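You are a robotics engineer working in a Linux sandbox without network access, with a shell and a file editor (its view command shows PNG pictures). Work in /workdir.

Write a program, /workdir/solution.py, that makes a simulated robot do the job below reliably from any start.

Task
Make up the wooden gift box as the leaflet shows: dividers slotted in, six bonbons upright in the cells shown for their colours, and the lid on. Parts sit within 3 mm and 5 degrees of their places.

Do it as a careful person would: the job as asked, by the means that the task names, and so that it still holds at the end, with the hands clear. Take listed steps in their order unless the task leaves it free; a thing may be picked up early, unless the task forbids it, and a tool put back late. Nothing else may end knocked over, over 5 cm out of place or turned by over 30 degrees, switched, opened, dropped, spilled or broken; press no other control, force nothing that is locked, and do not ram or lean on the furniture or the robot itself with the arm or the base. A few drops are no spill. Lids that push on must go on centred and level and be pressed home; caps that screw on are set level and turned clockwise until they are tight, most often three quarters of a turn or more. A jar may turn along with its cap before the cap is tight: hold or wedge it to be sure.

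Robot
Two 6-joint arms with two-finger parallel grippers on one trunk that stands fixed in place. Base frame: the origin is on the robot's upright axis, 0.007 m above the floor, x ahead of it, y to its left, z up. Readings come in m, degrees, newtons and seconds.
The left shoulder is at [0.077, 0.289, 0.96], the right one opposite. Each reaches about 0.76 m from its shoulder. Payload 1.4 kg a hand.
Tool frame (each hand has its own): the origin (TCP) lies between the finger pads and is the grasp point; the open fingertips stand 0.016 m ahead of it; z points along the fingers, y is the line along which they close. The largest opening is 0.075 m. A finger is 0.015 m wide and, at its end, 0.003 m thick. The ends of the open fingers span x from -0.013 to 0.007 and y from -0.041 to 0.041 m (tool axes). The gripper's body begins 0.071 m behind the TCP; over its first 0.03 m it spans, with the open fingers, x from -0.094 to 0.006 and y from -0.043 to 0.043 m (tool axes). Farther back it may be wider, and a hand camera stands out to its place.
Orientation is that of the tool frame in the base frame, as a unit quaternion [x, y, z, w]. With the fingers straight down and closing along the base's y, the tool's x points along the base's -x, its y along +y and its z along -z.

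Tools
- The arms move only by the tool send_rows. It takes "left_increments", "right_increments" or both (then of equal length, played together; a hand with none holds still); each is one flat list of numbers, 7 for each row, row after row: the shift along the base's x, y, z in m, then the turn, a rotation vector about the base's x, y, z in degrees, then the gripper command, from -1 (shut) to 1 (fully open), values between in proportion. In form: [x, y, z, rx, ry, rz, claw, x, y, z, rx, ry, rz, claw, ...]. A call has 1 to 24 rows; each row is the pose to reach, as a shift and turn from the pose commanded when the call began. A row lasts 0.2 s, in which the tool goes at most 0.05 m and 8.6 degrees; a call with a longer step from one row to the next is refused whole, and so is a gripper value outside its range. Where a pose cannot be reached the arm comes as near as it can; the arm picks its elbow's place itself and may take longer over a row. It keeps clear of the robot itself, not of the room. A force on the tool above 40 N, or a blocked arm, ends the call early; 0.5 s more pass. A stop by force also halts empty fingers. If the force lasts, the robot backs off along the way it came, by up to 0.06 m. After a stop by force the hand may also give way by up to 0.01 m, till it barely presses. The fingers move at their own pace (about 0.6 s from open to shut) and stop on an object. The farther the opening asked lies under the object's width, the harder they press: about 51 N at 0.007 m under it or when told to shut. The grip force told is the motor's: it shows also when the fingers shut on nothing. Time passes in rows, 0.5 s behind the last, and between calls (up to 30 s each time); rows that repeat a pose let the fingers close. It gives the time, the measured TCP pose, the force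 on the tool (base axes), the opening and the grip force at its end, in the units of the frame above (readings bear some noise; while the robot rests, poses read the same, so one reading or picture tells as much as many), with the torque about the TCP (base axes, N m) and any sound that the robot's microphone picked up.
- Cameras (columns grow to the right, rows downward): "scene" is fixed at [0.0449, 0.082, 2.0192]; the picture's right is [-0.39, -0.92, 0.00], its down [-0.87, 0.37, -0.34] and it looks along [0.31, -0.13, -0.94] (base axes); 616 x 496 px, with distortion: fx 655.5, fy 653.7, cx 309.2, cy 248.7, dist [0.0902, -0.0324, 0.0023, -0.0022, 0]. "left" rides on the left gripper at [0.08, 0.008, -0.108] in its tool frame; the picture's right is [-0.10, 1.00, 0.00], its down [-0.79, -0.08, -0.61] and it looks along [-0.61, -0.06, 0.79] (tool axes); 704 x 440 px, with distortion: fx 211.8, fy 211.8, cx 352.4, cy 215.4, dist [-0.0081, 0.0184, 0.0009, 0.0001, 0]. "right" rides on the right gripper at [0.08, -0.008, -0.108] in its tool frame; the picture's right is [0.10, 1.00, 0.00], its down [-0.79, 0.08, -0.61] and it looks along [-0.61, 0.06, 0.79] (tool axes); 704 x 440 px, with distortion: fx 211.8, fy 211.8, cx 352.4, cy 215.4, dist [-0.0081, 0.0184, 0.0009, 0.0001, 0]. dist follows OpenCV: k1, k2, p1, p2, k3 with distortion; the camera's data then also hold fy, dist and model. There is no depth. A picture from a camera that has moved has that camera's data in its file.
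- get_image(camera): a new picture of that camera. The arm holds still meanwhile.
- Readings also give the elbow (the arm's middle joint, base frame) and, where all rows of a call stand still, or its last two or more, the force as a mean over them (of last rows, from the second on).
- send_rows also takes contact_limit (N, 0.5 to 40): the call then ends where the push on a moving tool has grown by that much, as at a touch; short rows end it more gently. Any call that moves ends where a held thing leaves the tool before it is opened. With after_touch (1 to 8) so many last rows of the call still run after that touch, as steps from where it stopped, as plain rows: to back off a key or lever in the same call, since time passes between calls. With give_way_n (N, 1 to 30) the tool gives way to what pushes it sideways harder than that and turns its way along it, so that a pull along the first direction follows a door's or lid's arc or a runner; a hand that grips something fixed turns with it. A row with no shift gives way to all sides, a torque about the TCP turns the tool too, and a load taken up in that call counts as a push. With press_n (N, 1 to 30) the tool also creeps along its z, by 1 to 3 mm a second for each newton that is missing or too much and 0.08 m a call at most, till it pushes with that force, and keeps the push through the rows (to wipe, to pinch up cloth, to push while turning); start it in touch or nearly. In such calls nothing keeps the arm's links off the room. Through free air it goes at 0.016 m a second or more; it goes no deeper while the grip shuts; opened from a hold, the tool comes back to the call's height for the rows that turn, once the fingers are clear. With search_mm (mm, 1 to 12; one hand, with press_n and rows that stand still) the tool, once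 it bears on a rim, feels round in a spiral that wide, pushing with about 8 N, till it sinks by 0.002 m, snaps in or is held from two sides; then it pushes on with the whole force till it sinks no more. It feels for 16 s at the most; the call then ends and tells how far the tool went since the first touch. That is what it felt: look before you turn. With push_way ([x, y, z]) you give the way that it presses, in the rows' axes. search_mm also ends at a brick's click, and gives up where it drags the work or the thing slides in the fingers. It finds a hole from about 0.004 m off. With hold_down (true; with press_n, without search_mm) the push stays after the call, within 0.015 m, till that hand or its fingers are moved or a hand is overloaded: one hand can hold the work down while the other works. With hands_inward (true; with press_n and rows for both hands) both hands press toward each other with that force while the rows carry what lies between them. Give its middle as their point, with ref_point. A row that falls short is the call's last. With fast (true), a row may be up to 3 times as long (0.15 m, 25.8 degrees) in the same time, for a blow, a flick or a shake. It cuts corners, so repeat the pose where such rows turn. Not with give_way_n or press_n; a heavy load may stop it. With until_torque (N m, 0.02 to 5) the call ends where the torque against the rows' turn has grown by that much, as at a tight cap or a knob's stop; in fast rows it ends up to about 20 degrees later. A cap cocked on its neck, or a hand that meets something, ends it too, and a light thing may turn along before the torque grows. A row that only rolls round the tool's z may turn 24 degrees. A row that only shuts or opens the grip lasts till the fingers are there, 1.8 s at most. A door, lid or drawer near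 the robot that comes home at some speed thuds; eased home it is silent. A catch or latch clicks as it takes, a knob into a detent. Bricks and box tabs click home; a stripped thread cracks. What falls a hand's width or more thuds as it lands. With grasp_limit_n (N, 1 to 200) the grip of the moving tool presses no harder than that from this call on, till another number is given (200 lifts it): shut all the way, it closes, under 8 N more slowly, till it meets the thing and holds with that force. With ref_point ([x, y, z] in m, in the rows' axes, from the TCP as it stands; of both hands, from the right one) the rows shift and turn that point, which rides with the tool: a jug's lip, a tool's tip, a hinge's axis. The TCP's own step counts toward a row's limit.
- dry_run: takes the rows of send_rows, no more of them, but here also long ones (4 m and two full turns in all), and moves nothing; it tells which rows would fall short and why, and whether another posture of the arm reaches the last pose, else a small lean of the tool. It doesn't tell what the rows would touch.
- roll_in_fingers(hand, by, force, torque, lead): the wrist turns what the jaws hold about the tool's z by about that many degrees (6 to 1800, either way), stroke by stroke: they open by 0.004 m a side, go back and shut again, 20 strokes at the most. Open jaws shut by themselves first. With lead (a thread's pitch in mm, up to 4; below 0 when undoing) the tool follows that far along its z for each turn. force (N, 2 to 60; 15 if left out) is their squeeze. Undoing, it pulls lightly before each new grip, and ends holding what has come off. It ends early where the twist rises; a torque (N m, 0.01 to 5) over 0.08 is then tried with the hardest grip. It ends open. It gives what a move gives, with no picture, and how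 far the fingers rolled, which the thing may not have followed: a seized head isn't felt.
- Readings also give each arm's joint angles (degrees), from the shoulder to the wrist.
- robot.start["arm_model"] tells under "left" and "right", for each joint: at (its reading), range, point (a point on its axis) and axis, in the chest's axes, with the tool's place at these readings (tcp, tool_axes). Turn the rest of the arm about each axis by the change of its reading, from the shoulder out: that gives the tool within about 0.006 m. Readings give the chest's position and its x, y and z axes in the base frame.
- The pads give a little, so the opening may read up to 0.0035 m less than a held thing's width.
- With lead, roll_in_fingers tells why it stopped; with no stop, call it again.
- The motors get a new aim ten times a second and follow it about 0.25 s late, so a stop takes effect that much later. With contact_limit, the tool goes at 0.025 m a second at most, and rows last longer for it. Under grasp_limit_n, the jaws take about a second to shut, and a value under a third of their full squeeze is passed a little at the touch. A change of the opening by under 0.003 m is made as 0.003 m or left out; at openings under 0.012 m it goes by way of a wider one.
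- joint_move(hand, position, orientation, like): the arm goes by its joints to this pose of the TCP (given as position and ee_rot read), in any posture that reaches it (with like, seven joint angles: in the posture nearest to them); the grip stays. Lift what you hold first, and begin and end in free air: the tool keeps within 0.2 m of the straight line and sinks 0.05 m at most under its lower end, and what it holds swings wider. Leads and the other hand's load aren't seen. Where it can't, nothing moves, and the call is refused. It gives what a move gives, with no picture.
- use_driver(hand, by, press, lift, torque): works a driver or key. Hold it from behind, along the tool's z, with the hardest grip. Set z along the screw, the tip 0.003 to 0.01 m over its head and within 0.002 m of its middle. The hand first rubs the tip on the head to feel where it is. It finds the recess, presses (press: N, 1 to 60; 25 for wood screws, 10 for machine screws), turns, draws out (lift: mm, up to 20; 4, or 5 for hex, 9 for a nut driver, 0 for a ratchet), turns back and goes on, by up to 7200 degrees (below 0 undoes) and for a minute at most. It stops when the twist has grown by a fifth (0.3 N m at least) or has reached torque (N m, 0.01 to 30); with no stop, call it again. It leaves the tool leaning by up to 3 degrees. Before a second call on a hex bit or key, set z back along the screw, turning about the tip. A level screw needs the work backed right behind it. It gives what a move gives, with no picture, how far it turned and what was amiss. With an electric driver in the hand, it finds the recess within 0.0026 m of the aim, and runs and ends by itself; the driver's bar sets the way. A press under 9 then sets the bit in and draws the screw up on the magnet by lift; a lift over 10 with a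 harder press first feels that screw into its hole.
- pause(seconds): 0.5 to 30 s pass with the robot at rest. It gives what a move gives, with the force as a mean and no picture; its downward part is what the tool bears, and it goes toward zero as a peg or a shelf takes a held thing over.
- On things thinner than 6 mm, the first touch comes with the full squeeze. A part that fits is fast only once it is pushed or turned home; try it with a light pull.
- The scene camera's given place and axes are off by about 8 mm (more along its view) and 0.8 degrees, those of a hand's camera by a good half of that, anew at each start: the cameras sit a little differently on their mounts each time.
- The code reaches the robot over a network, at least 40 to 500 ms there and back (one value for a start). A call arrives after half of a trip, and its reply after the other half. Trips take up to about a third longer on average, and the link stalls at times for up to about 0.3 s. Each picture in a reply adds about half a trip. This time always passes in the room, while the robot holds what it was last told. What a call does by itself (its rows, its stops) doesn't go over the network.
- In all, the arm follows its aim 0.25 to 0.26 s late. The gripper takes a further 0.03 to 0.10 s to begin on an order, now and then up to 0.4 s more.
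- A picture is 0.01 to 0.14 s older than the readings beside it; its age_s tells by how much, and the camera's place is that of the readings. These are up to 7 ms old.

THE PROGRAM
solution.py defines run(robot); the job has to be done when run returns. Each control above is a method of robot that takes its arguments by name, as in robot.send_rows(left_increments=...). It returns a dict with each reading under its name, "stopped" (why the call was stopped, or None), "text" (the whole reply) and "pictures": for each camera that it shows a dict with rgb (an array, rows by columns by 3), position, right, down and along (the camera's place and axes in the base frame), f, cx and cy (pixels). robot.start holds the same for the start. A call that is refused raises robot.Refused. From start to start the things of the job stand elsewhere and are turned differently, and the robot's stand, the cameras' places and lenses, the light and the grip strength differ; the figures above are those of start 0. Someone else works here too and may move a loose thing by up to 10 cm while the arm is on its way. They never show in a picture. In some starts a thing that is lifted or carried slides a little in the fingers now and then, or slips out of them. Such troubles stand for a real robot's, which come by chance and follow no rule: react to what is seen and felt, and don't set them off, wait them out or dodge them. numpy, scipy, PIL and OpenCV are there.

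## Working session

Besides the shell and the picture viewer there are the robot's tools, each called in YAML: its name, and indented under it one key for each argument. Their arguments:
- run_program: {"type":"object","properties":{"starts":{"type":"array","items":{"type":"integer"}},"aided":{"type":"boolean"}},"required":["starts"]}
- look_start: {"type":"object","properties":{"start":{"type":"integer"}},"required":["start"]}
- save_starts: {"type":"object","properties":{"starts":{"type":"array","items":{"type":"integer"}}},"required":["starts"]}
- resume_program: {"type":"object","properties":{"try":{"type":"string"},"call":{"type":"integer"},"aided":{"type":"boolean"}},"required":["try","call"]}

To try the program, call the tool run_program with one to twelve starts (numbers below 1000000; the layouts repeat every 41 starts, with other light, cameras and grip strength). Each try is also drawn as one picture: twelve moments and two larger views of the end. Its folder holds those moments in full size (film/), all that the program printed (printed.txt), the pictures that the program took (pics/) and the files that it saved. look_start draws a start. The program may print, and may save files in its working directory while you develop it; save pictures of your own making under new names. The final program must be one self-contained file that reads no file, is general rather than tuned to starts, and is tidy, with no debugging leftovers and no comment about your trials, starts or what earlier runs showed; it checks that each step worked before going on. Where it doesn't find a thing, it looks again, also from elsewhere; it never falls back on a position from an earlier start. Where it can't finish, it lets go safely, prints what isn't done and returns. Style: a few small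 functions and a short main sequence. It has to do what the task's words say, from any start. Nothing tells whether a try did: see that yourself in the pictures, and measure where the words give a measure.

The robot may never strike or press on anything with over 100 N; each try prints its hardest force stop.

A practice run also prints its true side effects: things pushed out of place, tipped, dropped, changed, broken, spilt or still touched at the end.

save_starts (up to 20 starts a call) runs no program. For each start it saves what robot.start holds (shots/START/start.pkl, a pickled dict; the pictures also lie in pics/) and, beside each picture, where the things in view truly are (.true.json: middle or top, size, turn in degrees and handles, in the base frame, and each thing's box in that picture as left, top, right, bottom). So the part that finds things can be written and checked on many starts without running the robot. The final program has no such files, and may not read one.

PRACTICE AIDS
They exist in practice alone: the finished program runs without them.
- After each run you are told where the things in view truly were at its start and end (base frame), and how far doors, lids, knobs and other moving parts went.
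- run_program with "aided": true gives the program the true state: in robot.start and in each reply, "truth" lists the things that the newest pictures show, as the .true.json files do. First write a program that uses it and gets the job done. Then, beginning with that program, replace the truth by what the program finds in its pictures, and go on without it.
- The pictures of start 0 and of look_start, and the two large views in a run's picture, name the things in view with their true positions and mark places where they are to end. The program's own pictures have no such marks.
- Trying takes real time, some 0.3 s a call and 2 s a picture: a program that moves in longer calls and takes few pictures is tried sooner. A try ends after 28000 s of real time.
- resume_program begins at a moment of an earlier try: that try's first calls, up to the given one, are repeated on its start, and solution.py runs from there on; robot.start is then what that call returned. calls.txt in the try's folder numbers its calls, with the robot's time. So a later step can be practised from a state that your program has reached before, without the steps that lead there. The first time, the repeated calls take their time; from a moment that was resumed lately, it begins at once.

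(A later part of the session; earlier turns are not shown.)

```bash
cd /workdir; cat src/g_steps.py
```

```text
# ---------------------------------------------------------------------------------- handling

ROUGHLY = (2.5, 2.5, 3, 3, 3, 3)
CLOSELY = (1.5, 1.3, 1.5, 2, 2, 1.5)
EXACTLY = (0.9, 0.9, 1.8, 2, 1.5, 0.8)


# How far a thing may be found to have shifted and turned in the fingers.
PLAY = {"box": (0.15, 0.2, 1, 0.5, 2, 0.5), "divider": (1.5, 0.2, 0.01, 0.5, 0.01, 0.5),
        "lid": (0.15, 0.2, 1, 0.5, 2, 0.5), "bonbon": (0.15, 0.2, 1, 0.01, 0.01, 0.01)}


def check_grasp(hand, view):
    """See that the thing is still in the fingers, and note if it has slid in them."""
    thing, before = hand.held, hand.tool @ hand.grasp
    if not hand.is_gripping():
        raise Trouble(f"the {thing.name} is not in the hand")
    with suppress(Trouble):
        frame, quality = fit(view, thing.shape, before, PLAY[thing.kind], pivot=hand.hold.spot)
        points, pixels, _ = view.project(thing.shape, frame)
        if quality > 0.55 and norm(view.pixels(before, points) - pixels, axis=1).max() > 1:
            hand.grasp = inv(hand.tool) @ frame
    if thing.kind == "divider" and abs((inv(before) @ hand.tool @ hand.grasp)[0, 3]) > 1.2:
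        raise Trouble(f"the {thing.name} has slid in the fingers")


def observe(bench, hand, goal):
    """Look at the goal, and at what the hand brings to the box."""
    view, before = hand.look(), goal.pose
    if not bench.find(bench.unobstructed(view, hand), goal) or norm(offsets_of(inv(before) @ goal.pose)) > 25:
        raise Trouble(f"the {goal.name} is not where it was")
    if hand.held and goal is bench.box:
        check_grasp(hand, bench.inside(view, hand.held, hand.tool @ hand.grasp))
    return view


def steer(bench, hand, goal, offset, tolerance):
    """Bring what the hand holds, or is about to hold, to this offset from the goal."""
    for lenience in (1, 1, 1.2, 1.4, 1.7, 2, 2):
        before = goal.pose
        hand.settle(before @ offset @ inv(hand.grasp))
        ray = unit(observe(bench, hand, goal).eye(goal.pose))
        if goal.soft and not goal.home:     # only its width tells how far off it is: pool the looks
            change = (inv(before) @ goal.pose)[:3, 3]
            goal.place(before @ pose(change - ray * dot(ray, change) / 2))
        error = offsets_of(inv(goal.pose @ offset) @ hand.tool @ hand.grasp)
        if (abs(error) / tolerance).max() < lenience:
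            return
        if error[2] > 5.5:
            break
    raise Trouble(f"the hand does not come into line with the {goal.name}")


def lead(bench, hand, *offsets, step=5, sway=0):
    """Take the held part through these offsets from the box."""
    hand.glide(*[bench.box.pose @ offset @ inv(hand.grasp) for offset in offsets], step=step, sway=sway)


def sink(bench, hand, *offsets, **manner):
    """Lead the held part down through these offsets; tells how far above the last one it stays."""
    lead(bench, hand, *offsets, **manner)
    observe(bench, hand, bench.box)
    height = (inv(bench.box.pose) @ hand.tool @ hand.grasp)[2, 3]
    if height > max(offsets[-1][2, 3] + 4, hand.held.seat[2, 3] + 2.5):
        raise Trouble(f"the {hand.held.name} is caught")
    return height - offsets[-1][2, 3]


def pick(bench, thing, plan):
    """Take hold of the thing as planned and lift it a little."""
    hand, hold, boxed = plan.hand, plan.hold, thing.home is bench.box
    hand.hold, hand.grasp = hold, inv(hold.tool)
    above = shift(z=36 if boxed else 24) @ plan.facing @ hold.tool
    hand.spread = SNUG if boxed and thing.soft else hold.width + (8 if boxed else 16)
    hand.grip(hand.spread)
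    bench.go(hand, thing.pose @ above)
    observe(bench, hand, thing)
    hand.glide(thing.pose @ above)
    steer(bench, hand, thing, shift(z=14 * boxed) @ plan.facing, EXACTLY if boxed else CLOSELY)
    if boxed:
        hand.glide(thing.pose @ plan.facing @ hold.tool, step=3)
        observe(bench, hand, thing)
        if (inv(thing.pose) @ hand.tool @ hand.grasp)[2, 3] > 3.5:
            raise Trouble(f"the fingers do not get down to the {thing.name}")
    if thing.soft:
        hand.pinch()
    else:
        hand.grip(0)
    if not hand.is_gripping():
        hand.grip(hand.spread, GENTLY)
        if thing.soft:
            thing.lose(thing.pose)
        raise Trouble(f"the fingers have missed the {thing.name}")
    error = offsets_of(inv(hand.tool @ hand.grasp @ hold.spot) @ thing.pose @ plan.facing @ hold.spot)
    hand.grasp = hand.grasp @ hold.spot @ displaced(error * [1, 0, 1, 0, 1, 0]) @ inv(hold.spot)
    hand.held, hand.taken_at = thing, hand.tool
    thing.place(thing.pose)
    bench.shape_rack()
    hand.glide(shift(z=16) @ hand.tool, step=6)


def let_go(hand):
    hand.grip(hand.spread, GENTLY if hand.held.soft else 200)
    hand.held = None
    hand.glide(shift(z=45) @ hand.tool)


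def comes_free(bench, hand):
    """Draw the hand up out of the box, and go down again if the box has come along."""
    low = hand.tool
    hand.glide(shift(z=45) @ low)
    if bench.find(bench.unobstructed(hand.look(), hand), bench.box):
        return True
    hand.glide(low, step=5)
    return False


def slanted(seat, corner, inward, height, rise=0):
    """A pose over the seat in which one corner hangs lower than the next ones, by this rise."""
    sides = np.sign([*corner, 0])
    x, y = (np.degrees(rise / 2 / reach) if reach else 0 for reach in corner)
    return seat @ pose(height * UP - inward * sides) @ turn(-y, x, about=(*corner, 0))


def square_up(bench, hand):
    """Stand the held divider on top of the rack, which straightens it, and see how it is held."""
    rack, shape, spot = bench.rack, hand.held.shape, hand.hold.spot
    locate(bench, rack)
    stand = max((shift(-26, 0, RACK_TOP) @ turn(z=angle) @ shift(x=-spot[0, 3]) for angle in (90, -90)),
                key=lambda stand: slack(hand.side, rack.pose @ stand @ hand.hold.tool))
    hand.grasp = inv(hand.hold.tool)
    bench.go(hand, rack.pose @ shift(z=45) @ stand @ hand.hold.tool, height=125)
    observe(bench, hand, rack)
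    steer(bench, hand, rack, shift(z=35) @ stand, ROUGHLY)
    hand.glide(rack.pose @ stand @ hand.hold.tool, step=4)
    hand.press(16)
    observe(bench, hand, rack)
    frame = levelled(inv(rack.pose) @ hand.tool @ inv(hand.hold.tool))
    frame = rack.pose @ shift(z=RACK_TOP - frame[2, 3]) @ frame
    view, slips = hand.look(), np.arange(-15, 15, 0.5)
    wood = sample(view.colour("slat"), view.pixels(frame, grid(slips + shape.blocks[0, 0, 0], [0], [0])))
    frame = frame @ shift(x=slips[np.cumsum(wood).argmin()])
    hand.grasp = inv(hand.tool) @ fit(view, shape, frame, (2, 0.3, 0.1, 0.5, 0.1, 0.5), (3, 2, 1.5))[0]


def notch_shift(view, frame):
    """How far from its place the long divider's near notch is seen, as a dark line across it."""
    shifts = np.arange(-8, 4.1, 0.25)
    light = sample(view.tones[..., 0], view.pixels(frame, grid(shifts - CELL_X / 2, [0], [SLAT - 1.2])))
    return shifts[np.argmin(light - blurred(light, 10).ravel())]


def insert_long(bench, hand, seat):
    """Dip one end into its groove and draw it to the groove's back, so that the other end fits."""
    at = partial(slanted, shift(z=RIM - FLOOR) @ seat, (-LONG, 0))
    steer(bench, hand, bench.box, at(1.4, 4, 10), EXACTLY)
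    sink(bench, hand, at(1.4, -3.5, 10), at(-3, -4, 10), step=1, sway=1)
    if all(sink(bench, hand, at(-2, -6, 10), at(-6, -14, 10), step=0.7, sway=1.2) > 1.3 for _ in range(3)):
        raise Trouble("the long divider rests on the rim")
    if abs(notch_shift(hand.look(), hand.tool @ hand.grasp)) > 2.2:
        raise Trouble("the long divider has turned in the fingers")
    sink(bench, hand, at(0, -17), shift(z=-2.5) @ seat, step=2.5)
    let_go(hand)


def insert_short(bench, hand, seat):
    """Slip the divider between the walls end first, then set its notch over the long one's."""
    at = partial(slanted, shift(z=RIM - FLOOR) @ seat, (-SHORT, 0))
    steer(bench, hand, bench.box, at(5, 5, 12), ROUGHLY)
    sink(bench, hand, at(5, -6, 12), at(-3, -6, 12), at(-7, -6, 6), at(-7, -8), step=3)
    steer(bench, hand, bench.box, shift(z=SLAT + 4) @ seat, (2, 0.9, 2.5, 2, 2, 1))
    sink(bench, hand, shift(z=6) @ seat, step=1.2, sway=1.2)
    sink(bench, hand, shift(z=-2.5) @ seat, step=3)
    let_go(hand)


def insert_bonbon(bench, hand, seat):
    """Lower the bonbon into the middle of its cell."""
    bonbon = hand.held
    steer(bench, hand, bench.box, shift(z=22) @ seat, (2.5, 1.3, 3, 3, 3, 3))
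    steer(bench, hand, bench.box, shift(z=2.4) @ seat, (0.7, 0.6, 1.2, 3, 3, 3))
    bench.mishaps += hand.squeeze > FIRMLY
    hand.release()
    if not comes_free(bench, hand):
        hand.close_on(bonbon)
        hand.held = bonbon
        raise Trouble("the box has come up with the fingers")


def insert_lid(bench, hand, seat):
    """Dip one corner of the lid's plug into the box, draw it into the corner, and press it home."""
    at = partial(slanted, shift(z=PLUG) @ seat, (-64, -43))
    steer(bench, hand, bench.box, at(3.5, 4, 9), CLOSELY)
    lead(bench, hand, at(3.5, -4, 9), at(-2, -4.5, 9), at(-4, -6.5), step=2.5)
    hand.press(20)
    let_go(hand)


# ------------------------------------------------------------------------------------- steps

def free_places(bench, *movable, size=(72, 50)):
    """Places for a thing of this half size once these things are moved, and how tight each one is."""
    spots = patches(bench.table)

    def cells(frames, points):
        return (moved(frames, points) - spots[0, 0])[..., 1::-1] / PATCH

    for thing in movable:
        bench.bare |= (abs(moved(inv(thing.pose), spots)[..., :2]) < (82, 60)).all(-1) & (bench.top > 0)
    free = np.uint8(bench.bare)
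    for thing in bench.things:
        if (thing.home or thing) not in movable and not thing.lost:
            cv2.fillConvexPoly(free, cv2.convexHull(np.int32(cells(thing.pose, thing.shape.points).round())), 0)
    room = PATCH * cv2.distanceTransform(free, cv2.DIST_L2, 5)
    middles = spots[::2, ::2][room[::2, ::2] > size[1] + 5]
    places = np.concatenate([pose(middles) @ turn(z=angle) for angle in range(0, 360, 15)])
    gaps = sample(room, cells(places, dots(ring(*size, 0)))).min(1)
    return places[gaps > 14], np.maximum(35 - gaps[gaps > 14], 0) / 4


def filling_costs(bench, places):
    return sum(least_costs(bench, part, places @ part.seat) * (0.3 if part.round else 1)
               for part in bench.parts if not part.done)


def best_place(bench, *movable):
    """The free place at which the box is filled most easily, and what that costs."""
    places, costs = free_places(bench, *movable)
    carrying = least_costs(bench, bench.box, places)
    costs += filling_costs(bench, places) + np.where(carrying < 100, 3 + carrying / 10, np.inf)
    costs += norm((places - bench.box.pose)[:, :2, 3], axis=1) / 200
    return min(zip(costs, places), key=lambda choice: choice[0], default=(np.inf, None))


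def carry(bench, thing, place):
    """Set the box or the lid down at another place on the table."""
    locate(bench, thing)
    plan = best_plan(bench, thing, place)
    hand = plan.hand
    if not hand.held:
        pick(bench, thing, plan)
        hand.grasp = hand.grasp @ inv(plan.facing)
        hand.hold = plan.hold._replace(spot=plan.facing @ plan.hold.spot, tool=plan.facing @ plan.hold.tool)
    place = place @ best_plan(bench, thing, place).way
    bench.go(hand, shift(z=14) @ place @ inv(hand.grasp))
    check_grasp(hand, hand.look())
    hand.glide(shift(z=-1) @ place @ inv(hand.grasp), step=3)
    thing.place(place)
    let_go(hand)
    observe(bench, hand, thing)


def make_room(bench):
    """Set the box where the hands can fill it; on a crowded table the lid makes way for it."""
    box, lid = bench.box, bench.parts[-1]
    for thing in [box] + bench.parts:
        locate(bench, thing)
    staying = filling_costs(bench, np.array([box.pose]))[0]
    moving, place = best_place(bench, box)
    swapping, lid_place = best_place(bench, box, lid)
    if swapping + 10 < min(staying, moving):
        places, costs = free_places(bench, lid)
        costs += least_costs(bench, lid, places) + 100 * (norm((places - lid_place)[:, :2, 3], axis=1) < 185)
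        if costs.min(initial=100) < 100:
            persist(carry, bench, lid, places[costs.argmin()])
            moving, place = best_place(bench, box)
    if moving < staying:
        persist(carry, bench, box, place)


def cameras_over(bench, spot, hand=None):
    """Bring a hand's camera over the spot from several sides, as nearly from above as the arms allow."""
    tilts, yaws = grid(range(0, 41, 5), range(0, 360, 15)).T
    tools = np.array([spot @ turn(z=yaw) @ turn(y=-tilt) for tilt, yaw in zip(tilts, yaws)])
    tools = tools @ DOWN @ shift(-50, 0, -72)
    off_picture = np.clip((inv(tools) @ bench.box.pose)[:, 0, 3], 0, 100)
    costs = np.array([strain(one, tools) + tilts / 10 + off_picture / 60 + (one is not hand) for one in bench.hands])
    for _ in range(3 if costs.min() < np.inf else 0):
        which, best = np.unravel_index(costs.argmin(), costs.shape)
        bench.go(bench.hands[which], tools[best])
        yield bench.hands[which]
        costs[:, abs(wrapped(yaws - yaws[best])) < 40] += 5


def looks_into(bench, hand, cell):
    return (observe(bench, one, bench.box) for one in cameras_over(bench, cell, hand))


def looks_at_lid(bench, hand, seat):
    for height in (45, 65, 85):
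        bench.go(hand, shift(z=height) @ seat @ hand.hold.tool)
        yield hand.look()


def check_divider(bench, divider, view, seat):
    """How far a divider is seen to be askew; its top is lighter and redder than what lies beside it."""
    box, angles = bench.box, np.arange(-16, 16.1, 0.5)
    points = grid(np.linspace(-0.9, 0.9, 40) * divider.shape.blocks[0, 1, 0], [0, -3.2, 3.2], [SLAT])
    pixels = view.pixels(box.pose @ seat @ [turn(z=angle) for angle in angles], points)
    glow = (sample(view.tones, pixels) @ [0.5, 1, 0]).reshape(len(angles), -1, 3)
    ridge = np.clip(glow @ [1, -0.5, -0.5], -0.3, 0.3).mean(1)
    if ridge.max() < 0.04:
        return None
    divider.place(box.pose @ seat @ turn(z=angles[ridge.argmax()] / 2), box)
    return 0.6 * abs(angles[ridge.argmax()])


def note_in_cell(bench, bonbon, cell, offset, angle=0):
    """Note where to take a bonbon: the fingers fit in only about the cell's middle, and draw it there."""
    offset = np.where(np.arange(2) == abs(offset).argmax(), offset, np.clip(offset, -0.7, 0.7))
    bonbon.place(bench.box.pose @ cell @ shift(*offset) @ turn(z=90 * round(angle / 90)), bench.box)


def check_bonbon(bench, bonbon, view, seat):
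    """How far from the middle of its cell a bonbon is seen to stand."""
    box = bench.box
    view = bench.inside(view, bonbon, box.pose @ seat)
    guesses = box.pose @ seat @ pose(grid([0, -4, 4], [0, -4, 4], [0]))
    frame, quality = best_match(view, bonbon.shape, guesses, (3, 3, 3, 0.01, 0.01, 0.01))
    if frame is None or norm((frame - guesses[0])[:2, 3]) > 15:
        return None
    spot, eye = (inv(box.pose @ seat) @ frame)[:3, 3], view.eye(frame) - 15 * UP
    offset = (spot - eye * spot[2] / eye[2])[:2]
    note_in_cell(bench, bonbon, seat, offset)
    return norm(offset) if quality > 0.7 else None      # one that has tipped over matches poorly


def check_lid(bench, lid, view, seat):
    """How far the lid is seen to stand proud or to slope."""
    seat = bench.box.pose @ seat
    frame, _ = best_match(view, LID, [seat], (3, 3, 3, 2, 2, 2))
    if frame is None:
        return None
    lid.place(frame)
    return max((inv(seat) @ frame)[2, 3], lean(inv(seat) @ frame))


def misfit(bench, part):
    """How far a part that has been put in is seen to be from its seat, in mm or degrees."""
    locate(bench, bench.box)
    hand, seat = part.plan.hand, part.seat @ part.plan.way
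    for view in (looks_at_lid if part.shape is LID else looks_into)(bench, hand, bench.box.pose @ seat):
        error = part.check(bench, part, view, seat)
        if error is not None:
            return error
    part.lose(bench.box.pose @ part.seat)
    return np.inf


def seek_in_cell(bench, bonbon, cell):
    """The bonbon as it is seen in this cell, standing or tipped, if it is there."""
    tipped = bonbon.tipped
    for view in looks_into(bench, None, bench.box.pose @ cell):
        if check_bonbon(bench, bonbon, view, cell) is not None:
            return bonbon
        tipped.lose(bench.box.pose @ cell)
        if bench.find(bench.inside(view, tipped, tipped.pose), tipped):
            frame = inv(bench.box.pose @ cell) @ tipped.pose
            if norm(frame[:2, 3]) < 15:
                note_in_cell(bench, tipped, cell, frame[:2, 3], heading(frame))
                return tipped
    return None if bonbon.lost else bonbon


def seek(bench, bonbon, near, or_elsewhere=True):
    """The bonbon as it is seen from above at about this place, standing or tipped, if it is there."""
    near = shift(*near[:2, 3], bench.table + DISH)
    bonbon.lose(near)
    for part in bench.parts:
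        if part.round and abs((inv(bench.box.pose @ part.seat) @ near)[:2, 3]).max() < 23:
            return seek_in_cell(bench, bonbon, part.seat)
    for view in (hand.look() for hand in cameras_over(bench, near)):
        for thing, least in ((bonbon, 0.75), (bonbon.tipped, 0.6)):
            thing.lose(near)
            if bench.find(view, thing, least) and norm((thing.pose - near)[:2, 3]) < 25:
                return thing
            if or_elsewhere and not thing.lost:
                return seek(bench, bonbon, thing.pose, False) or seek(bench, bonbon, near, False)
    return None


def likely_places(bench, bonbon, near):
    """Where a bonbon that was lost here may be: on the spot, in a free cell, or where its colour shows."""
    def distance(place):
        return norm((place - near)[:2, 3])

    yield near
    cells = [bench.box.pose @ part.seat for part in bench.parts if part.round and not part.done]
    yield from sorted((cell for cell in cells if 20 < distance(cell) < 110), key=distance)
    places = pose(patches(bench.table)[bench.top > 0])
    votes = sum(np.clip(colour_score(view, bonbon.shape, places) - 0.3, 0, 0.5) for view in looks_around(bench, near))
    for _ in range(3):
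        if votes.max() > 0.7:
            yield places[votes.argmax()]
            votes[norm(places - places[votes.argmax()], axis=(1, 2)) < 30] = 0


def stand_up(bench, tipped):
    """Turn a tipped bonbon onto its base, or else lay it where there is room and reach for that."""
    hold, = holds((0, 0, 8), 180, 28.4, 0, [38])
    raised = turn(y=-58, about=(-12.5, 0, 0)) @ hold.tool
    places, costs = free_places(bench, size=(50, 15))
    places = places @ shift(x=-35)
    here = (norm((places - tipped.pose)[:, :2, 3], axis=1) < 10) & (places[:, :3, 0] @ tipped.pose[:3, 0] > 0.98)
    here &= not any(hand.held for hand in bench.hands)
    costs += np.where(here, 0, 8 + least_costs(bench, tipped, places))
    costs = costs + [strain(hand, places @ hold.tool) + strain(hand, places @ raised) for hand in bench.hands]
    if costs.min(initial=100) >= 100:
        raise Impossible("there is no room to stand up a tipped bonbon")
    which, best = np.unravel_index(costs.argmin(), costs.shape)
    if here[best]:
        hand = bench.hands[which]
        pick(bench, tipped, Plan(hand, np.eye(4), hold, np.eye(4)))
        hand.glide(shift(z=12) @ tipped.pose @ raised, shift(z=-1) @ tipped.pose @ raised, step=6)
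        let_go(hand)
    else:
        carry(bench, tipped, places[best])


def recover(bench, bonbon):
    """Find a bonbon that has got away, and see that it stands upright."""
    for _ in range(6):
        if not any(hand.held for hand in bench.hands):
            sightings = (seek(bench, bonbon, near) for near in likely_places(bench, bonbon, bonbon.pose))
            found = next(filter(None, sightings), None)
            if found is bonbon:
                return
            if not found:
                raise Impossible(f"the {bonbon.name} is nowhere to be seen")
        bonbon.home, bonbon.offset, bonbon.lost = bonbon.tipped, np.eye(4), True
        stand_up(bench, bonbon.tipped)
    raise Impossible(f"the {bonbon.name} will not stand")


def put_in(bench, part):
    """Fetch the part, unless a hand holds it already, and set it into its seat."""
    locate(bench, bench.box)
    if part.round and part.lost:
        persist(recover, bench, part)
    if part.kind == "divider" and part.lost:
        raise Impossible(f"the {part.name} has fallen, and only an upright one can be taken")
    locate(bench, part)
    if least_costs(bench, part, [bench.box.pose @ part.seat]) >= 100:
        make_room(bench)
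    plan = best_plan(bench, part, bench.box.pose @ part.seat)
    hand, seat = plan.hand, part.seat @ plan.way
    if not hand.held:
        pick(bench, part, plan)
    elif part.kind == "divider":
        square_up(bench, hand)
    above = shift(z=RIM + 14 - seat[2, 3]) @ seat
    bench.go(hand, bench.box.pose @ above @ inv(hand.grasp))
    observe(bench, hand, bench.box)
    steer(bench, hand, bench.box, above, 4)
    part.insert(bench, hand, seat)
    part.plan = plan


def put_back(bench, hand):
    with suppress(Trouble):
        bench.go(hand, shift(z=10) @ hand.taken_at)
        hand.press(5)
        let_go(hand)


def back_off(bench):
    """Lift the hands clear of everything, and note if one has lost what it held."""
    bench.mishaps += 1
    for hand in bench.hands:
        with suppress(Trouble):
            part, spot = hand.held, (inv(bench.box.pose) @ hand.tool @ hand.grasp)[:3, 3]
            if part in bench.parts and (abs(spot) < (72, 50, RIM)).all() and not comes_free(bench, hand):
                hand.release()
                raise Impossible(f"the {part.name} is stuck in the box")
            if hand.tool[2, 3] < bench.table + 75:
                hand.glide(shift(z=bench.table + 80 - hand.tool[2, 3]) @ hand.tool, step=6)
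        if hand.held:
            hand.close_on(hand.held)
            if not hand.is_gripping():
                hand.held.lose(hand.tool @ hand.grasp)
                if hand.opening > 1:    # it hangs askew
                    put_back(bench, hand)
                hand.held = None


def persist(step, bench, *arguments):
    """Do the step, backing off and trying again when it goes wrong."""
    for _ in range(8):
        try:
            return step(bench, *arguments)
        except Trouble as trouble:
            print("Trying again:", trouble)
            back_off(bench)
    raise Impossible("a step went wrong too often")


def install(bench, part):
    """Put the part in, and again until it is seen to sit well; tells whether it had to be handled."""
    for tries, allowed in enumerate((2.5, 2.1, 2.3, 2.5, 2.7, 2.9)):
        if tries:
            persist(put_in, bench, part)
        part.done = part.plan is not None and persist(misfit, bench, part) < allowed
        if part.done:
            return tries > 0
        bench.mishaps += part.plan is not None
    raise Impossible(f"the {part.name} will not sit in its place")


def fill(bench, parts):
    """Install the parts in order; go over those put in before after any mishap, and at the end."""
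    for _ in range(25):
        bench.mishaps = 0
        handled = [install(bench, part) for part in parts if not bench.mishaps]
        if not any(handled) and not bench.mishaps:
            return
    raise Impossible("the parts keep nudging each other")


def stand_clear(bench):
    """Set down what a hand may still hold where it came from, and take both hands away."""
    for hand in bench.hands:
        if hand.held:
            put_back(bench, hand)
        with suppress(Trouble):
            hand.travel(station(hand, PARKED), bench.table + 110)
```

```bash
cd /workdir; cat src/h_main.py; cat dev/tail.py; cat dev/x7.py; cat dev/ed.py
```

```text
# --------------------------------------------------------------------------------------- job

def leaflet():
    """The parts in the order and at the places that the leaflet shows."""
    tilts = range(10, 41, 5)
    parts = [Thing("long divider", divider_shape(LONG),
                   holds((0, 0, 8.5), 0, 3, 18, range(-10, 41, 5)), shift(z=FLOOR), insert_long, check_divider)]
    grips = [hold for tilt in range(0, 41, 5) for hold in holds((11 + tilt / 7, 0, 8.5), 0, 3, 20, [tilt])]
    parts += [Thing("short divider", divider_shape(SHORT), grips, shift(x, 0, FLOOR) @ turn(z=90), insert_short, check_divider)
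              for x in (-CELL_X / 2, CELL_X / 2)]
    grips = [hold for roll, tilt in product((-8, 0, 8), tilts)
             for hold in holds((0, 0, 11.8 - tilt / 16), 0, 28.4, 13, [tilt], roll=roll)]
    any_way = [hold for roll, (yaw, cost) in product((-8, 0, 8), ((0, 3), (90, 1), (180, 0), (270, 1)))
               for hold in holds((0, 0, 9), yaw, 31, 13, range(10, 41, 10), cost, roll, least=21)]
    for y, row in ((CELL_Y, ("green", "brown", "pink")), (-CELL_Y, ("orange", "white", "purple"))):
        parts += [Thing(colour + " bonbon", Dome(colour), grips, shift(x, y, FLOOR), insert_bonbon, check_bonbon,
                        Thing("tipped bonbon", TippedDome(colour, 88), any_way))
                  for x, colour in zip((CELL_X, 0, -CELL_X), row)]
    grips = holds((0, 0, 16), 0, 13.2, 20, tilts) + holds((0, 0, 16), 90, 47.2, 20, range(10, 46, 5), cost=1)
    return parts + [Thing("lid", LID, grips, shift(z=RIM - PLUG), insert_lid, check_lid)]


def run(robot):
    bench = Bench(robot, leaflet())
    try:
        persist(survey, bench)
        persist(make_room, bench)
        *contents, lid = bench.parts
        fill(bench, contents)
        install(bench, lid)
    except (Trouble, Impossible) as reason:
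        print(f"Stopping, as {reason}. Not in place:", ", ".join(p.name for p in bench.parts if not p.done))
    stand_clear(bench)


# ---- development only
import pickle as _pk, traceback as _tb, time as _time
np.set_printoptions(precision=1, suppress=True, linewidth=200)
REPLAY = False; _print = print; _out = []
def print(*a):
    _out.append(' '.join(str(x) for x in a))
    if REPLAY: _print(_out[-1])
    else: open('out.txt', 'a').write(_out[-1] + '\n')
class _Rec:
    def __init__(s, r): s.r = r; s.start = r.start; s.Refused = r.Refused; s.log = []; s.n = 0; s.truth = {}; s.t = 0
    def _do(s, name, kw):
        o = getattr(s.r, name)(**kw); s.n += 1
        c = dict(o)
        if c.get('pictures'): c['pictures'] = {k: {a: b for a, b in p.items() if a != 'rgb'} for k, p in c['pictures'].items()}
        s.log.append((name, kw, c)); s.t = o.get('t', s.t)
        if name == 'get_image': s.truth = o.get('truth', [])
        else:
            s.last = o; t = o['text']
            if o['stopped'] or 'reach' in t or 'sound' in t or 'heard' in t or 'thud' in t or 'click' in t: print('   #%d TEXT' % s.n, [l for l in t.split('\n') if not l.startswith(('left_', 'right_', 'chest', 't:'))])
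        return o
    def send_rows(s, **kw): return s._do('send_rows', kw)
    def get_image(s, **kw): return s._do('get_image', kw)
    def pause(s, **kw): return s._do('pause', kw)
_run = run
def run(robot):
    global REC
    REC = _Rec(robot); t0 = _time.process_time()
    try: _run(REC)
    except Exception: print(_tb.format_exc())
    print('END calls', REC.n, 'pics', sum(l[0] == 'get_image' for l in REC.log), 't', REC.t, 'cpu %.0f' % (_time.process_time() - t0))
    _print('\n'.join(l[-160:] for l in _out if l[:1] != ' ')[-120:])
    if not REPLAY: _pk.dump((robot.start, REC.log), open('log.pkl', 'wb'))
def _tp(t): return pose(np.array(t['centre']) * 1e3) @ turn(z=t['yaw'])
def _true(name, near):
    c = [t for t in REC.truth if name in t['name'] and (name != 'box' or t['name'] == 'wooden gift box')]
    return min(c, key=lambda t: norm(_tp(t)[:3, 3] - near[:3, 3])) if c else None
def _wrap(name, before=None, after=None):
    if name not in globals(): return
    f = globals()[name]
    def g(*a, **k):
        if before: before(*a, **k)
        r = f(*a, **k)
        if after: after(r, *a, **k)
        return r
    globals()[name] = g
_Q = {}
def _inbox(bench, thing, frame, seat=None):
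    b, p = _true('box', bench.box.pose), _true(thing.name, frame)
    if not (b and p): return ''
    B = _tp(b) @ shift(z=-20); B = B @ turn(z=180 * round(heading(inv(B) @ bench.box.pose) / 180))
    h = 12.5 if thing.soft else 14 if thing.name == 'lid' else 9
    return 'T%s %s' % (moved(inv(B @ (_Q['seat'] if seat is None else seat)), [_tp(p)[:3, 3]])[0] - [0, 0, h], p['tilt'])
def _obs(r, bench, hand, goal, *a, **k):
    f = hand.tool @ hand.grasp
    q = lambda t: '%.2f' % max([x[1] for x in _Q.get(id(t.shape), [(0, 0)])])
    F = np.array(REC.last[hand.name + '_wrist_force']).round().astype(int)
    if hand.held and goal is bench.box:
        print('  #%d' % REC.n, offsets_of(inv(goal.pose @ _Q['seat']) @ f), _inbox(bench, hand.held, f), 'q', q(goal), q(hand.held), 'slid', offsets_of(inv(hand.hold.spot) @ hand.hold.tool @ hand.grasp @ hand.hold.spot)[[0, 2, 4]], 'F%d' % F[2], 'w%.1f' % hand.opening)
    else: print('  #%d' % REC.n, goal.name, offsets_of(inv(goal.pose @ _Q['facing']) @ f), 'q', q(goal), 'F', F, 'z %.1f' % (goal.pose[2, 3] - bench.table))
def _pick(bench, thing, plan):
    _Q.update(facing=plan.facing, hold=plan.hold.tool, seat=thing.seat @ plan.way)
    print(' PICK #%d' % REC.n, thing.name, plan.hand.name, 'at', thing.pose[:3, 3], 'tilt %.0f yaw %.0f' % (np.degrees(np.arcsin(plan.hold.tool[0, 2])), heading(thing.pose @ plan.facing @ plan.hold.tool)), 'to yaw %.0f' % heading(bench.box.pose @ _Q['seat'] @ plan.hold.tool), 'roll %.0f' % np.degrees(plan.hold.tool[2, 1]))
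def _fit(r, view, shape, *a, **k):
    if _Q.get('view') is not view.picture:
        for key in [key for key in _Q if isinstance(key, int)]: del _Q[key]
    _Q['view'] = view.picture; _Q.setdefault(id(shape), []).append(r)
    if REPLAY and (not KEEP or view.picture['n'] in KEEP): FITS.setdefault(view.picture['n'], [view]).append((shape, *r))
FITS = {}; KEEP = set()
_wrap('observe', after=_obs); _wrap('pick', before=_pick); _wrap('fit', after=_fit)
_wrap('carry', before=lambda b, t, p: print(' CARRY', t.name, offsets_of(t.pose)[[0, 1, 5]].astype(int), offsets_of(p)[[0, 1, 5]].astype(int)))
_wrap('survey', after=lambda r, b, *a: print(' SURVEY #%d table %.1f' % (REC.n, b.table), [h.errors for h in b.hands], 'missing', [p.name for p in b.parts if p.lost]))
def _bp(plan, bench, thing, seat): _Q.update(seat=thing.seat @ plan.way)
_wrap('best_plan', after=_bp); _wrap('back_off', before=lambda *a: print(' BACK #%d' % REC.n))
def _seat(r, b, p):
    S = p.seat @ p.plan.way; f, q = max(_Q.get(id(p.shape), [(p.pose, 0)]), key=lambda x: x[1])
    print(' SEAT #%d' % REC.n, p.name, '%.1f' % r, offsets_of(inv(b.box.pose @ S) @ f)[:2 if p.round else 6], _inbox(b, p, p.pose, S), '%.2f' % q)
_wrap('misfit', after=_seat)
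def _seek(r, b, p, near, *a):
    t = _true(p.name, near)
    print(' SEEK #%d' % REC.n, p.name[:2], near[:2, 3].astype(int), r and (r.name[:2], offsets_of(r.pose)[[0, 1, 5]].astype(int).tolist(), 'boxed' * bool(r.home)), ['%.2f' % max([x[1] for x in _Q.get(id(s.shape), [(0, 0)])]) for s in (p, p.tipped)], t and ('T', [round(c * 1e3) for c in t['centre']], t['tilt']))
_wrap('seek', after=_seek)
_wrap('square_up', after=lambda r, b, h: print(' SQUARED #%d' % REC.n, offsets_of(h.hold.tool @ h.grasp)))


_pick0, _dropped = pick, set()
def pick(bench, thing, plan):
    _pick0(bench, thing, plan)
    if thing.round and thing.name not in _dropped:
        _dropped.add(thing.name); hand = plan.hand; _rng = np.random.default_rng(int(hand.reading[0, 3] * 10) + REC.n)
        share = _rng.uniform(0, 1.05)
        goal = (bench.box.pose @ thing.seat)[:3, 3]
        x, y, _ = hand.tool[:3, 3] + share * (goal - hand.tool[:3, 3])
        tilt = np.degrees(np.arcsin(plan.hold.tool[0, 2]))
        for _ in range(300):
            tool = hand_pose(x, y, bench.table + 62, _rng.uniform(-110, 110), _rng.choice([-25, 55]))
            if slack(hand.side, tool) > 3: break
        else: tool = pose([x, y, bench.table + 76], hand.tool[:3, :3])
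        bench.go(hand, tool, 90)
        hand.grip(40, GENTLY); hand.grip(0, GENTLY)
        print(' DROP', thing.name, '%.2f' % share)
        raise Trouble("test drop")
def sub(f,*pairs):
    p='/workdir/'+(f if '/' in f else 'src/'+[x for x in __import__('os').listdir('/workdir/src') if x.startswith(f+'_')][0]);s=open(p).read()
    for a,b in zip(pairs[::2],pairs[1::2]):
        if isinstance(a,tuple):
            i=s.index(a[0]);j=s.index(a[1],i+1) if a[1] else len(s);s=s[:i]+b+s[j:]
        else:
            assert a in s,a
            s=s.replace(a,b)
    open(p,'w').write(s)
```

```bash
cd /workdir/dev; cat t113.py | head -60; echo ------; cat t117.py; echo -----; cat t109.py; cat d; cat r; cat mk.sh
```

```text
"""scores of all rest poses in views from above -> tmp/lies.pkl"""
from u import *
class R: start=pickle.load(open('/workdir/shots/0/start.pkl','rb'))
E=pickle.load(open('/workdir/tmp/fallen.pkl','rb'));cnt={};b=Bench(R,leaflet());P={p.name.split()[0]:p for p in b.parts};rng=np.random.default_rng(0);C=[]
for p in b.parts[:3]: p.done=True
for k,v in E.items():
    key=(k[0],k[1],k[5]//10,k[6])
    if v[0][2]>36 or 5<k[5]<25: continue
    for n,c,h,ang in v:
        if ang<30 and cnt.get(key,0)<4: cnt[key]=cnt.get(key,0)+1;C.append((k[0],n,k[1],k[5],k[6],c))
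for f in sorted(glob.glob('/workdir/tmp/04[59]_start*.pkl')):
    import re
    run=f[13:-4];D=data(run);S=re.findall(r'SEAT #(\d+) (\w+) bonbon [\d.]+ .*\] 0 ',open(f'/workdir/runs/{run}/out.txt').read())[:6]
    for i,(n,col) in enumerate(S):
        d=D[int(n)];B=d['found']['box']
        if col=='brown' or rng.random()<.15: C.append((run,int(n),col,0,True,(B@P[col].seat)[:3,3]))
        if col=='green': C.append((run,int(n),['brown','white'][rng.integers(2)],-1,True,(B@P[['brown','orange'][rng.integers(2)]].seat)[:3,3]))
def view_of(c):
    run,n,col,tilt,inbox,pos=c;D=data(run);d=D[n];v=vw(d);b.table=[x['table'] for x in D.values() if 'table' in x][-1]
    if inbox:
        b.box.place(D[max(m for m in D if m<=n and 'box' in D[m]['found'])]['found']['box'])
        cell=min((b.box.pose@p.seat for p in b.parts[3:9]),key=lambda s:norm(s[:2,3]-pos[:2]));return b.inside(v,P[col],cell),cell,12
    return v,shift(*pos[:2],b.table+DISH),30
if __name__=='__main__':
    O=[]
    for c in C[int(sys.argv[1])::2]:
        v,near,rad=view_of(c);area=np.uint8(norm((patches(0)-near[:3,3])[...,:2],axis=-1)<rad);o=[]
        for s in [Dome(c[2])]+[TippedDome(c[2],t) for t in (0,45,88,111,146,180)]:
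            g=[p@turn(z=a) for p in sweep(v,s,near[2,3],area)[:1] for a in range(0,s.symmetry,30)]
            fr,q=best_match(v,s,g,RESTING);o.append((fr,q))
        O.append((c,o))
    pickle.dump(O,open('/workdir/tmp/lies%s.pkl'%sys.argv[1],'wb'))
------
from t113 import *
W=eval(os.environ.get('W','(.4,.04,.7,0)'))
V=eval(os.environ.get('VV','(1,.5,.5,-1)'))
class TippedDome(TippedDome):
    def __init__(s,colour,tilt):
        super().__init__(colour,tilt);s.points[:36]+=s.body[:3,2]*(V[3]+1)
        xy=grid(*[np.arange(-10,11,2.5)]*2);xy=xy[norm(xy,axis=1)<11];top=s.body[:3,3]+np.c_[xy,np.sqrt(13**2-dot(xy,xy))];h=moved(inv(s.body),top)[:,2]
        dome,cup=top[h>V[3]+1],top[h<V[3]-1];n=len(top)
        s.spots=[(colour,dome,len(dome)),(colour,cup,len(cup)*(1 if colour=='brown' else -V[0])),('cup',cup,len(cup)*V[1]*(colour!='brown')),(colour,circle(19,14,16),-V[2]*n)]
        s.spots=[x for x in s.spots if x[2]]
def field_of(view):
    if W[1]:
        t=np.log(blurred(view.rgb,.8)+12);r,g,b_=cv2.split(t);t=np.dstack([(r+g)/2,2.5*(r-g),1.2*(g-b_)])
        dx,dy=cv2.Sobel(t,-1,1,0)/8,cv2.Sobel(t,-1,0,1)/8;f=np.dstack([(dx*dx).sum(2),2*(dx*dy).sum(2),(dy*dy).sum(2)]);f=f/(f[...,:1]+f[...,2:]+W[1]**2)
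    else: f=view.edge_field
    return blurred(f*view.clear[...,None],W[2])
def search(view,field,s,guess,offsets):
    points,_,normals=view.project(s,guess);nx,ny=normals.T;frames=pose(offsets)@guess
    e=(sample(field,view.pixels(frames,points))*np.c_[nx*nx-W[3]*ny*ny,nx*ny*(1+W[3]),ny*ny-W[3]*nx*nx]).sum(2).mean(1);c=colour_score(view,s,frames);i=(e+W[0]*c).argmax()
    return e[i]+W[0]*c[i],e[i],s,frames[i]
def lies(view,colour,near,rad):
    field=field_of(view);o=[];near=pose(near[:3,3])
    if rad>10:
        fr=pose(grid(range(-rad,rad,3),range(-rad,rad,3),[0]))@near;near=fr[np.max([colour_score(view,TippedDome(colour,t),fr@turn(z=a)) for t in (0,88,180) for a in range(0,360,45)],0).argmax()]
    offs=grid(np.arange(-7.2,7.3,1.2),np.arange(-7.2,7.3,1.2),[0])
    for s in [TippedDome(colour,t) for t in (0,88,111,146,180)]:
        R=[(0,0,s,near)]
        for a in range(0,s.symmetry,12):
            with suppress(Trouble): R.append(search(view,field,s,near@turn(z=a),offs))
        r=max(R,key=lambda x:x[0])
        with suppress(Trouble): r=search(view,field,s,r[3],grid([-.6,0,.6],[-.6,0,.6],[-4,-2,0,2,4]))
        o.append(r)
    return o
if __name__=='__main__':
    H={};sc=[];conf={}
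    for c in sorted(C,key=lambda c:(c[3],c[2],c[0],c[1])):
        v,near,rad=view_of(c)
        if c[3]<0 and any('bonbon' in t['name'] and norm(np.array(t['centre'][:2])*1e3-c[5][:2])<30 for t in data(c[0])[c[1]]['truth']): continue
        o=lies(v,c[2],near,8 if c[4] else 30);q,e,s,fr=max(o,key=lambda x:x[0])
        sc.append((c[3]<0,q))
        if c[3]>=0: conf.setdefault('%s%d%s'%('br'*(c[2]=='brown'),c[3]+(c[3]==110),'B'*c[4]),[]).append('usxhd'[(0,88,111,146,180).index(s.tilt)])
        if 50<c[3]<170: H.setdefault(c[0][-3:]+c[2][:2]+'B'*c[4],[]).append(int(heading(fr)))
    print(W,' '.join(k+':'+''.join(v) for k,v in conf.items()),'empty',np.sort([q*100 for e,q in sc if e])[-3:].astype(int),'full',np.sort([q*100 for e,q in sc if not e])[:8].astype(int))
    if os.environ.get('H'): print(H)
-----
"""episodes of bonbons that lie loose, not upright -> tmp/fallen.pkl"""
from u import *
E={}
for f in sorted(glob.glob('/workdir/tmp/0[345]*_start*.pkl')):
    D=pickle.load(open(f,'rb'));home={}
    for n,d in D.items():
        for t in d['truth'] or []:
            if not t['name'].endswith('bonbon') or t['name'].split()[0] not in COLOURS or 'table' not in d and 0: continue
            home.setdefault(t['name'],t['centre'])
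            ms=[m for m in D if D[m]['hand']==d['hand'] and 'box' in D[m]['found'] and any(x['name']=='wooden gift box' for x in D[m]['truth'])]
            if not ms or d['held']: continue
            m=min(ms,key=lambda m:norm(D[m]['tool']-d['tool'])+200*norm((D[m]['tool']-d['tool'])[:3,:3]))
            tb=[x for x in D[m]['truth'] if x['name']=='wooden gift box'][0];c=np.array(t['centre'])*1e3+D[m]['found']['box'][:3,3]-tpose(tb)[:3,3]
            tbn=([x for x in d['truth'] if x['name']=='wooden gift box']+[tb])[0]
            inbox=(abs(moved(inv(tpose(tbn)),[np.array(t['centre'])*1e3])[0,:2])<(70,48)).all()
            if t['tilt']<15 and (inbox or norm(np.subtract(t['centre'],home[t['name']]))<0.01): continue
            ray=d['cam'][:3,3]-c;p=moved(inv(d['cam']),[c])[0]
            if norm(ray)>235 or abs(p[0]/p[2])>.8 or not -.8<p[1]/p[2]<.15 or p[2]<0: continue
            E.setdefault((f[13:-4],t['name'].split()[0],*t['centre'],t['tilt'],bool(inbox)),[]).append((n,c,t['centre'][2]*1e3-tpose(tb)[2,3],np.degrees(np.arccos(unit(ray)[2]))))
pickle.dump(E,open('/workdir/tmp/fallen.pkl','wb'))
print(len(E));print('; '.join('%s %s t%d h%.0f%s n%d'%(k[0][-3:],k[1][:2],k[5],v[0][2],'B'*k[6],len(v)) for k,v in E.items()))
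#!/bin/sh
# drop-test report
for f in /workdir/runs/$1*/out.txt; do echo "== $(basename $(dirname $f))"
sed -n '/DROP/,$p' $f | grep -v '^  #\|BACK\|test drop\|SEAT' | sed "s/ bonbon//; s/Trying again: the/!/; s/TEXT.*stopped in row/stop/; s/TEXT.*out of reach.*row [0-9]*:/reach/; s/[][',()]//g; s/  */ /g; s/\([0-9]\)\.[0-9] /\1 /g" | cut -c1-100; done
#!/bin/sh
cd /workdir; dev/b $1 | sed -E 's/(lo|sh)[0-9]+ 0\.[0-9](\/[0-9.]+)?; //g; s/[a-z]{2}[0-9]+ [01]\.[0-9](\/([01]\.[0-9]|2\.[0-5]))?; /./g'
cd /workdir; cat src/*.py $1 dev/tail.py > solution.py; python3 -c "import solution"
```

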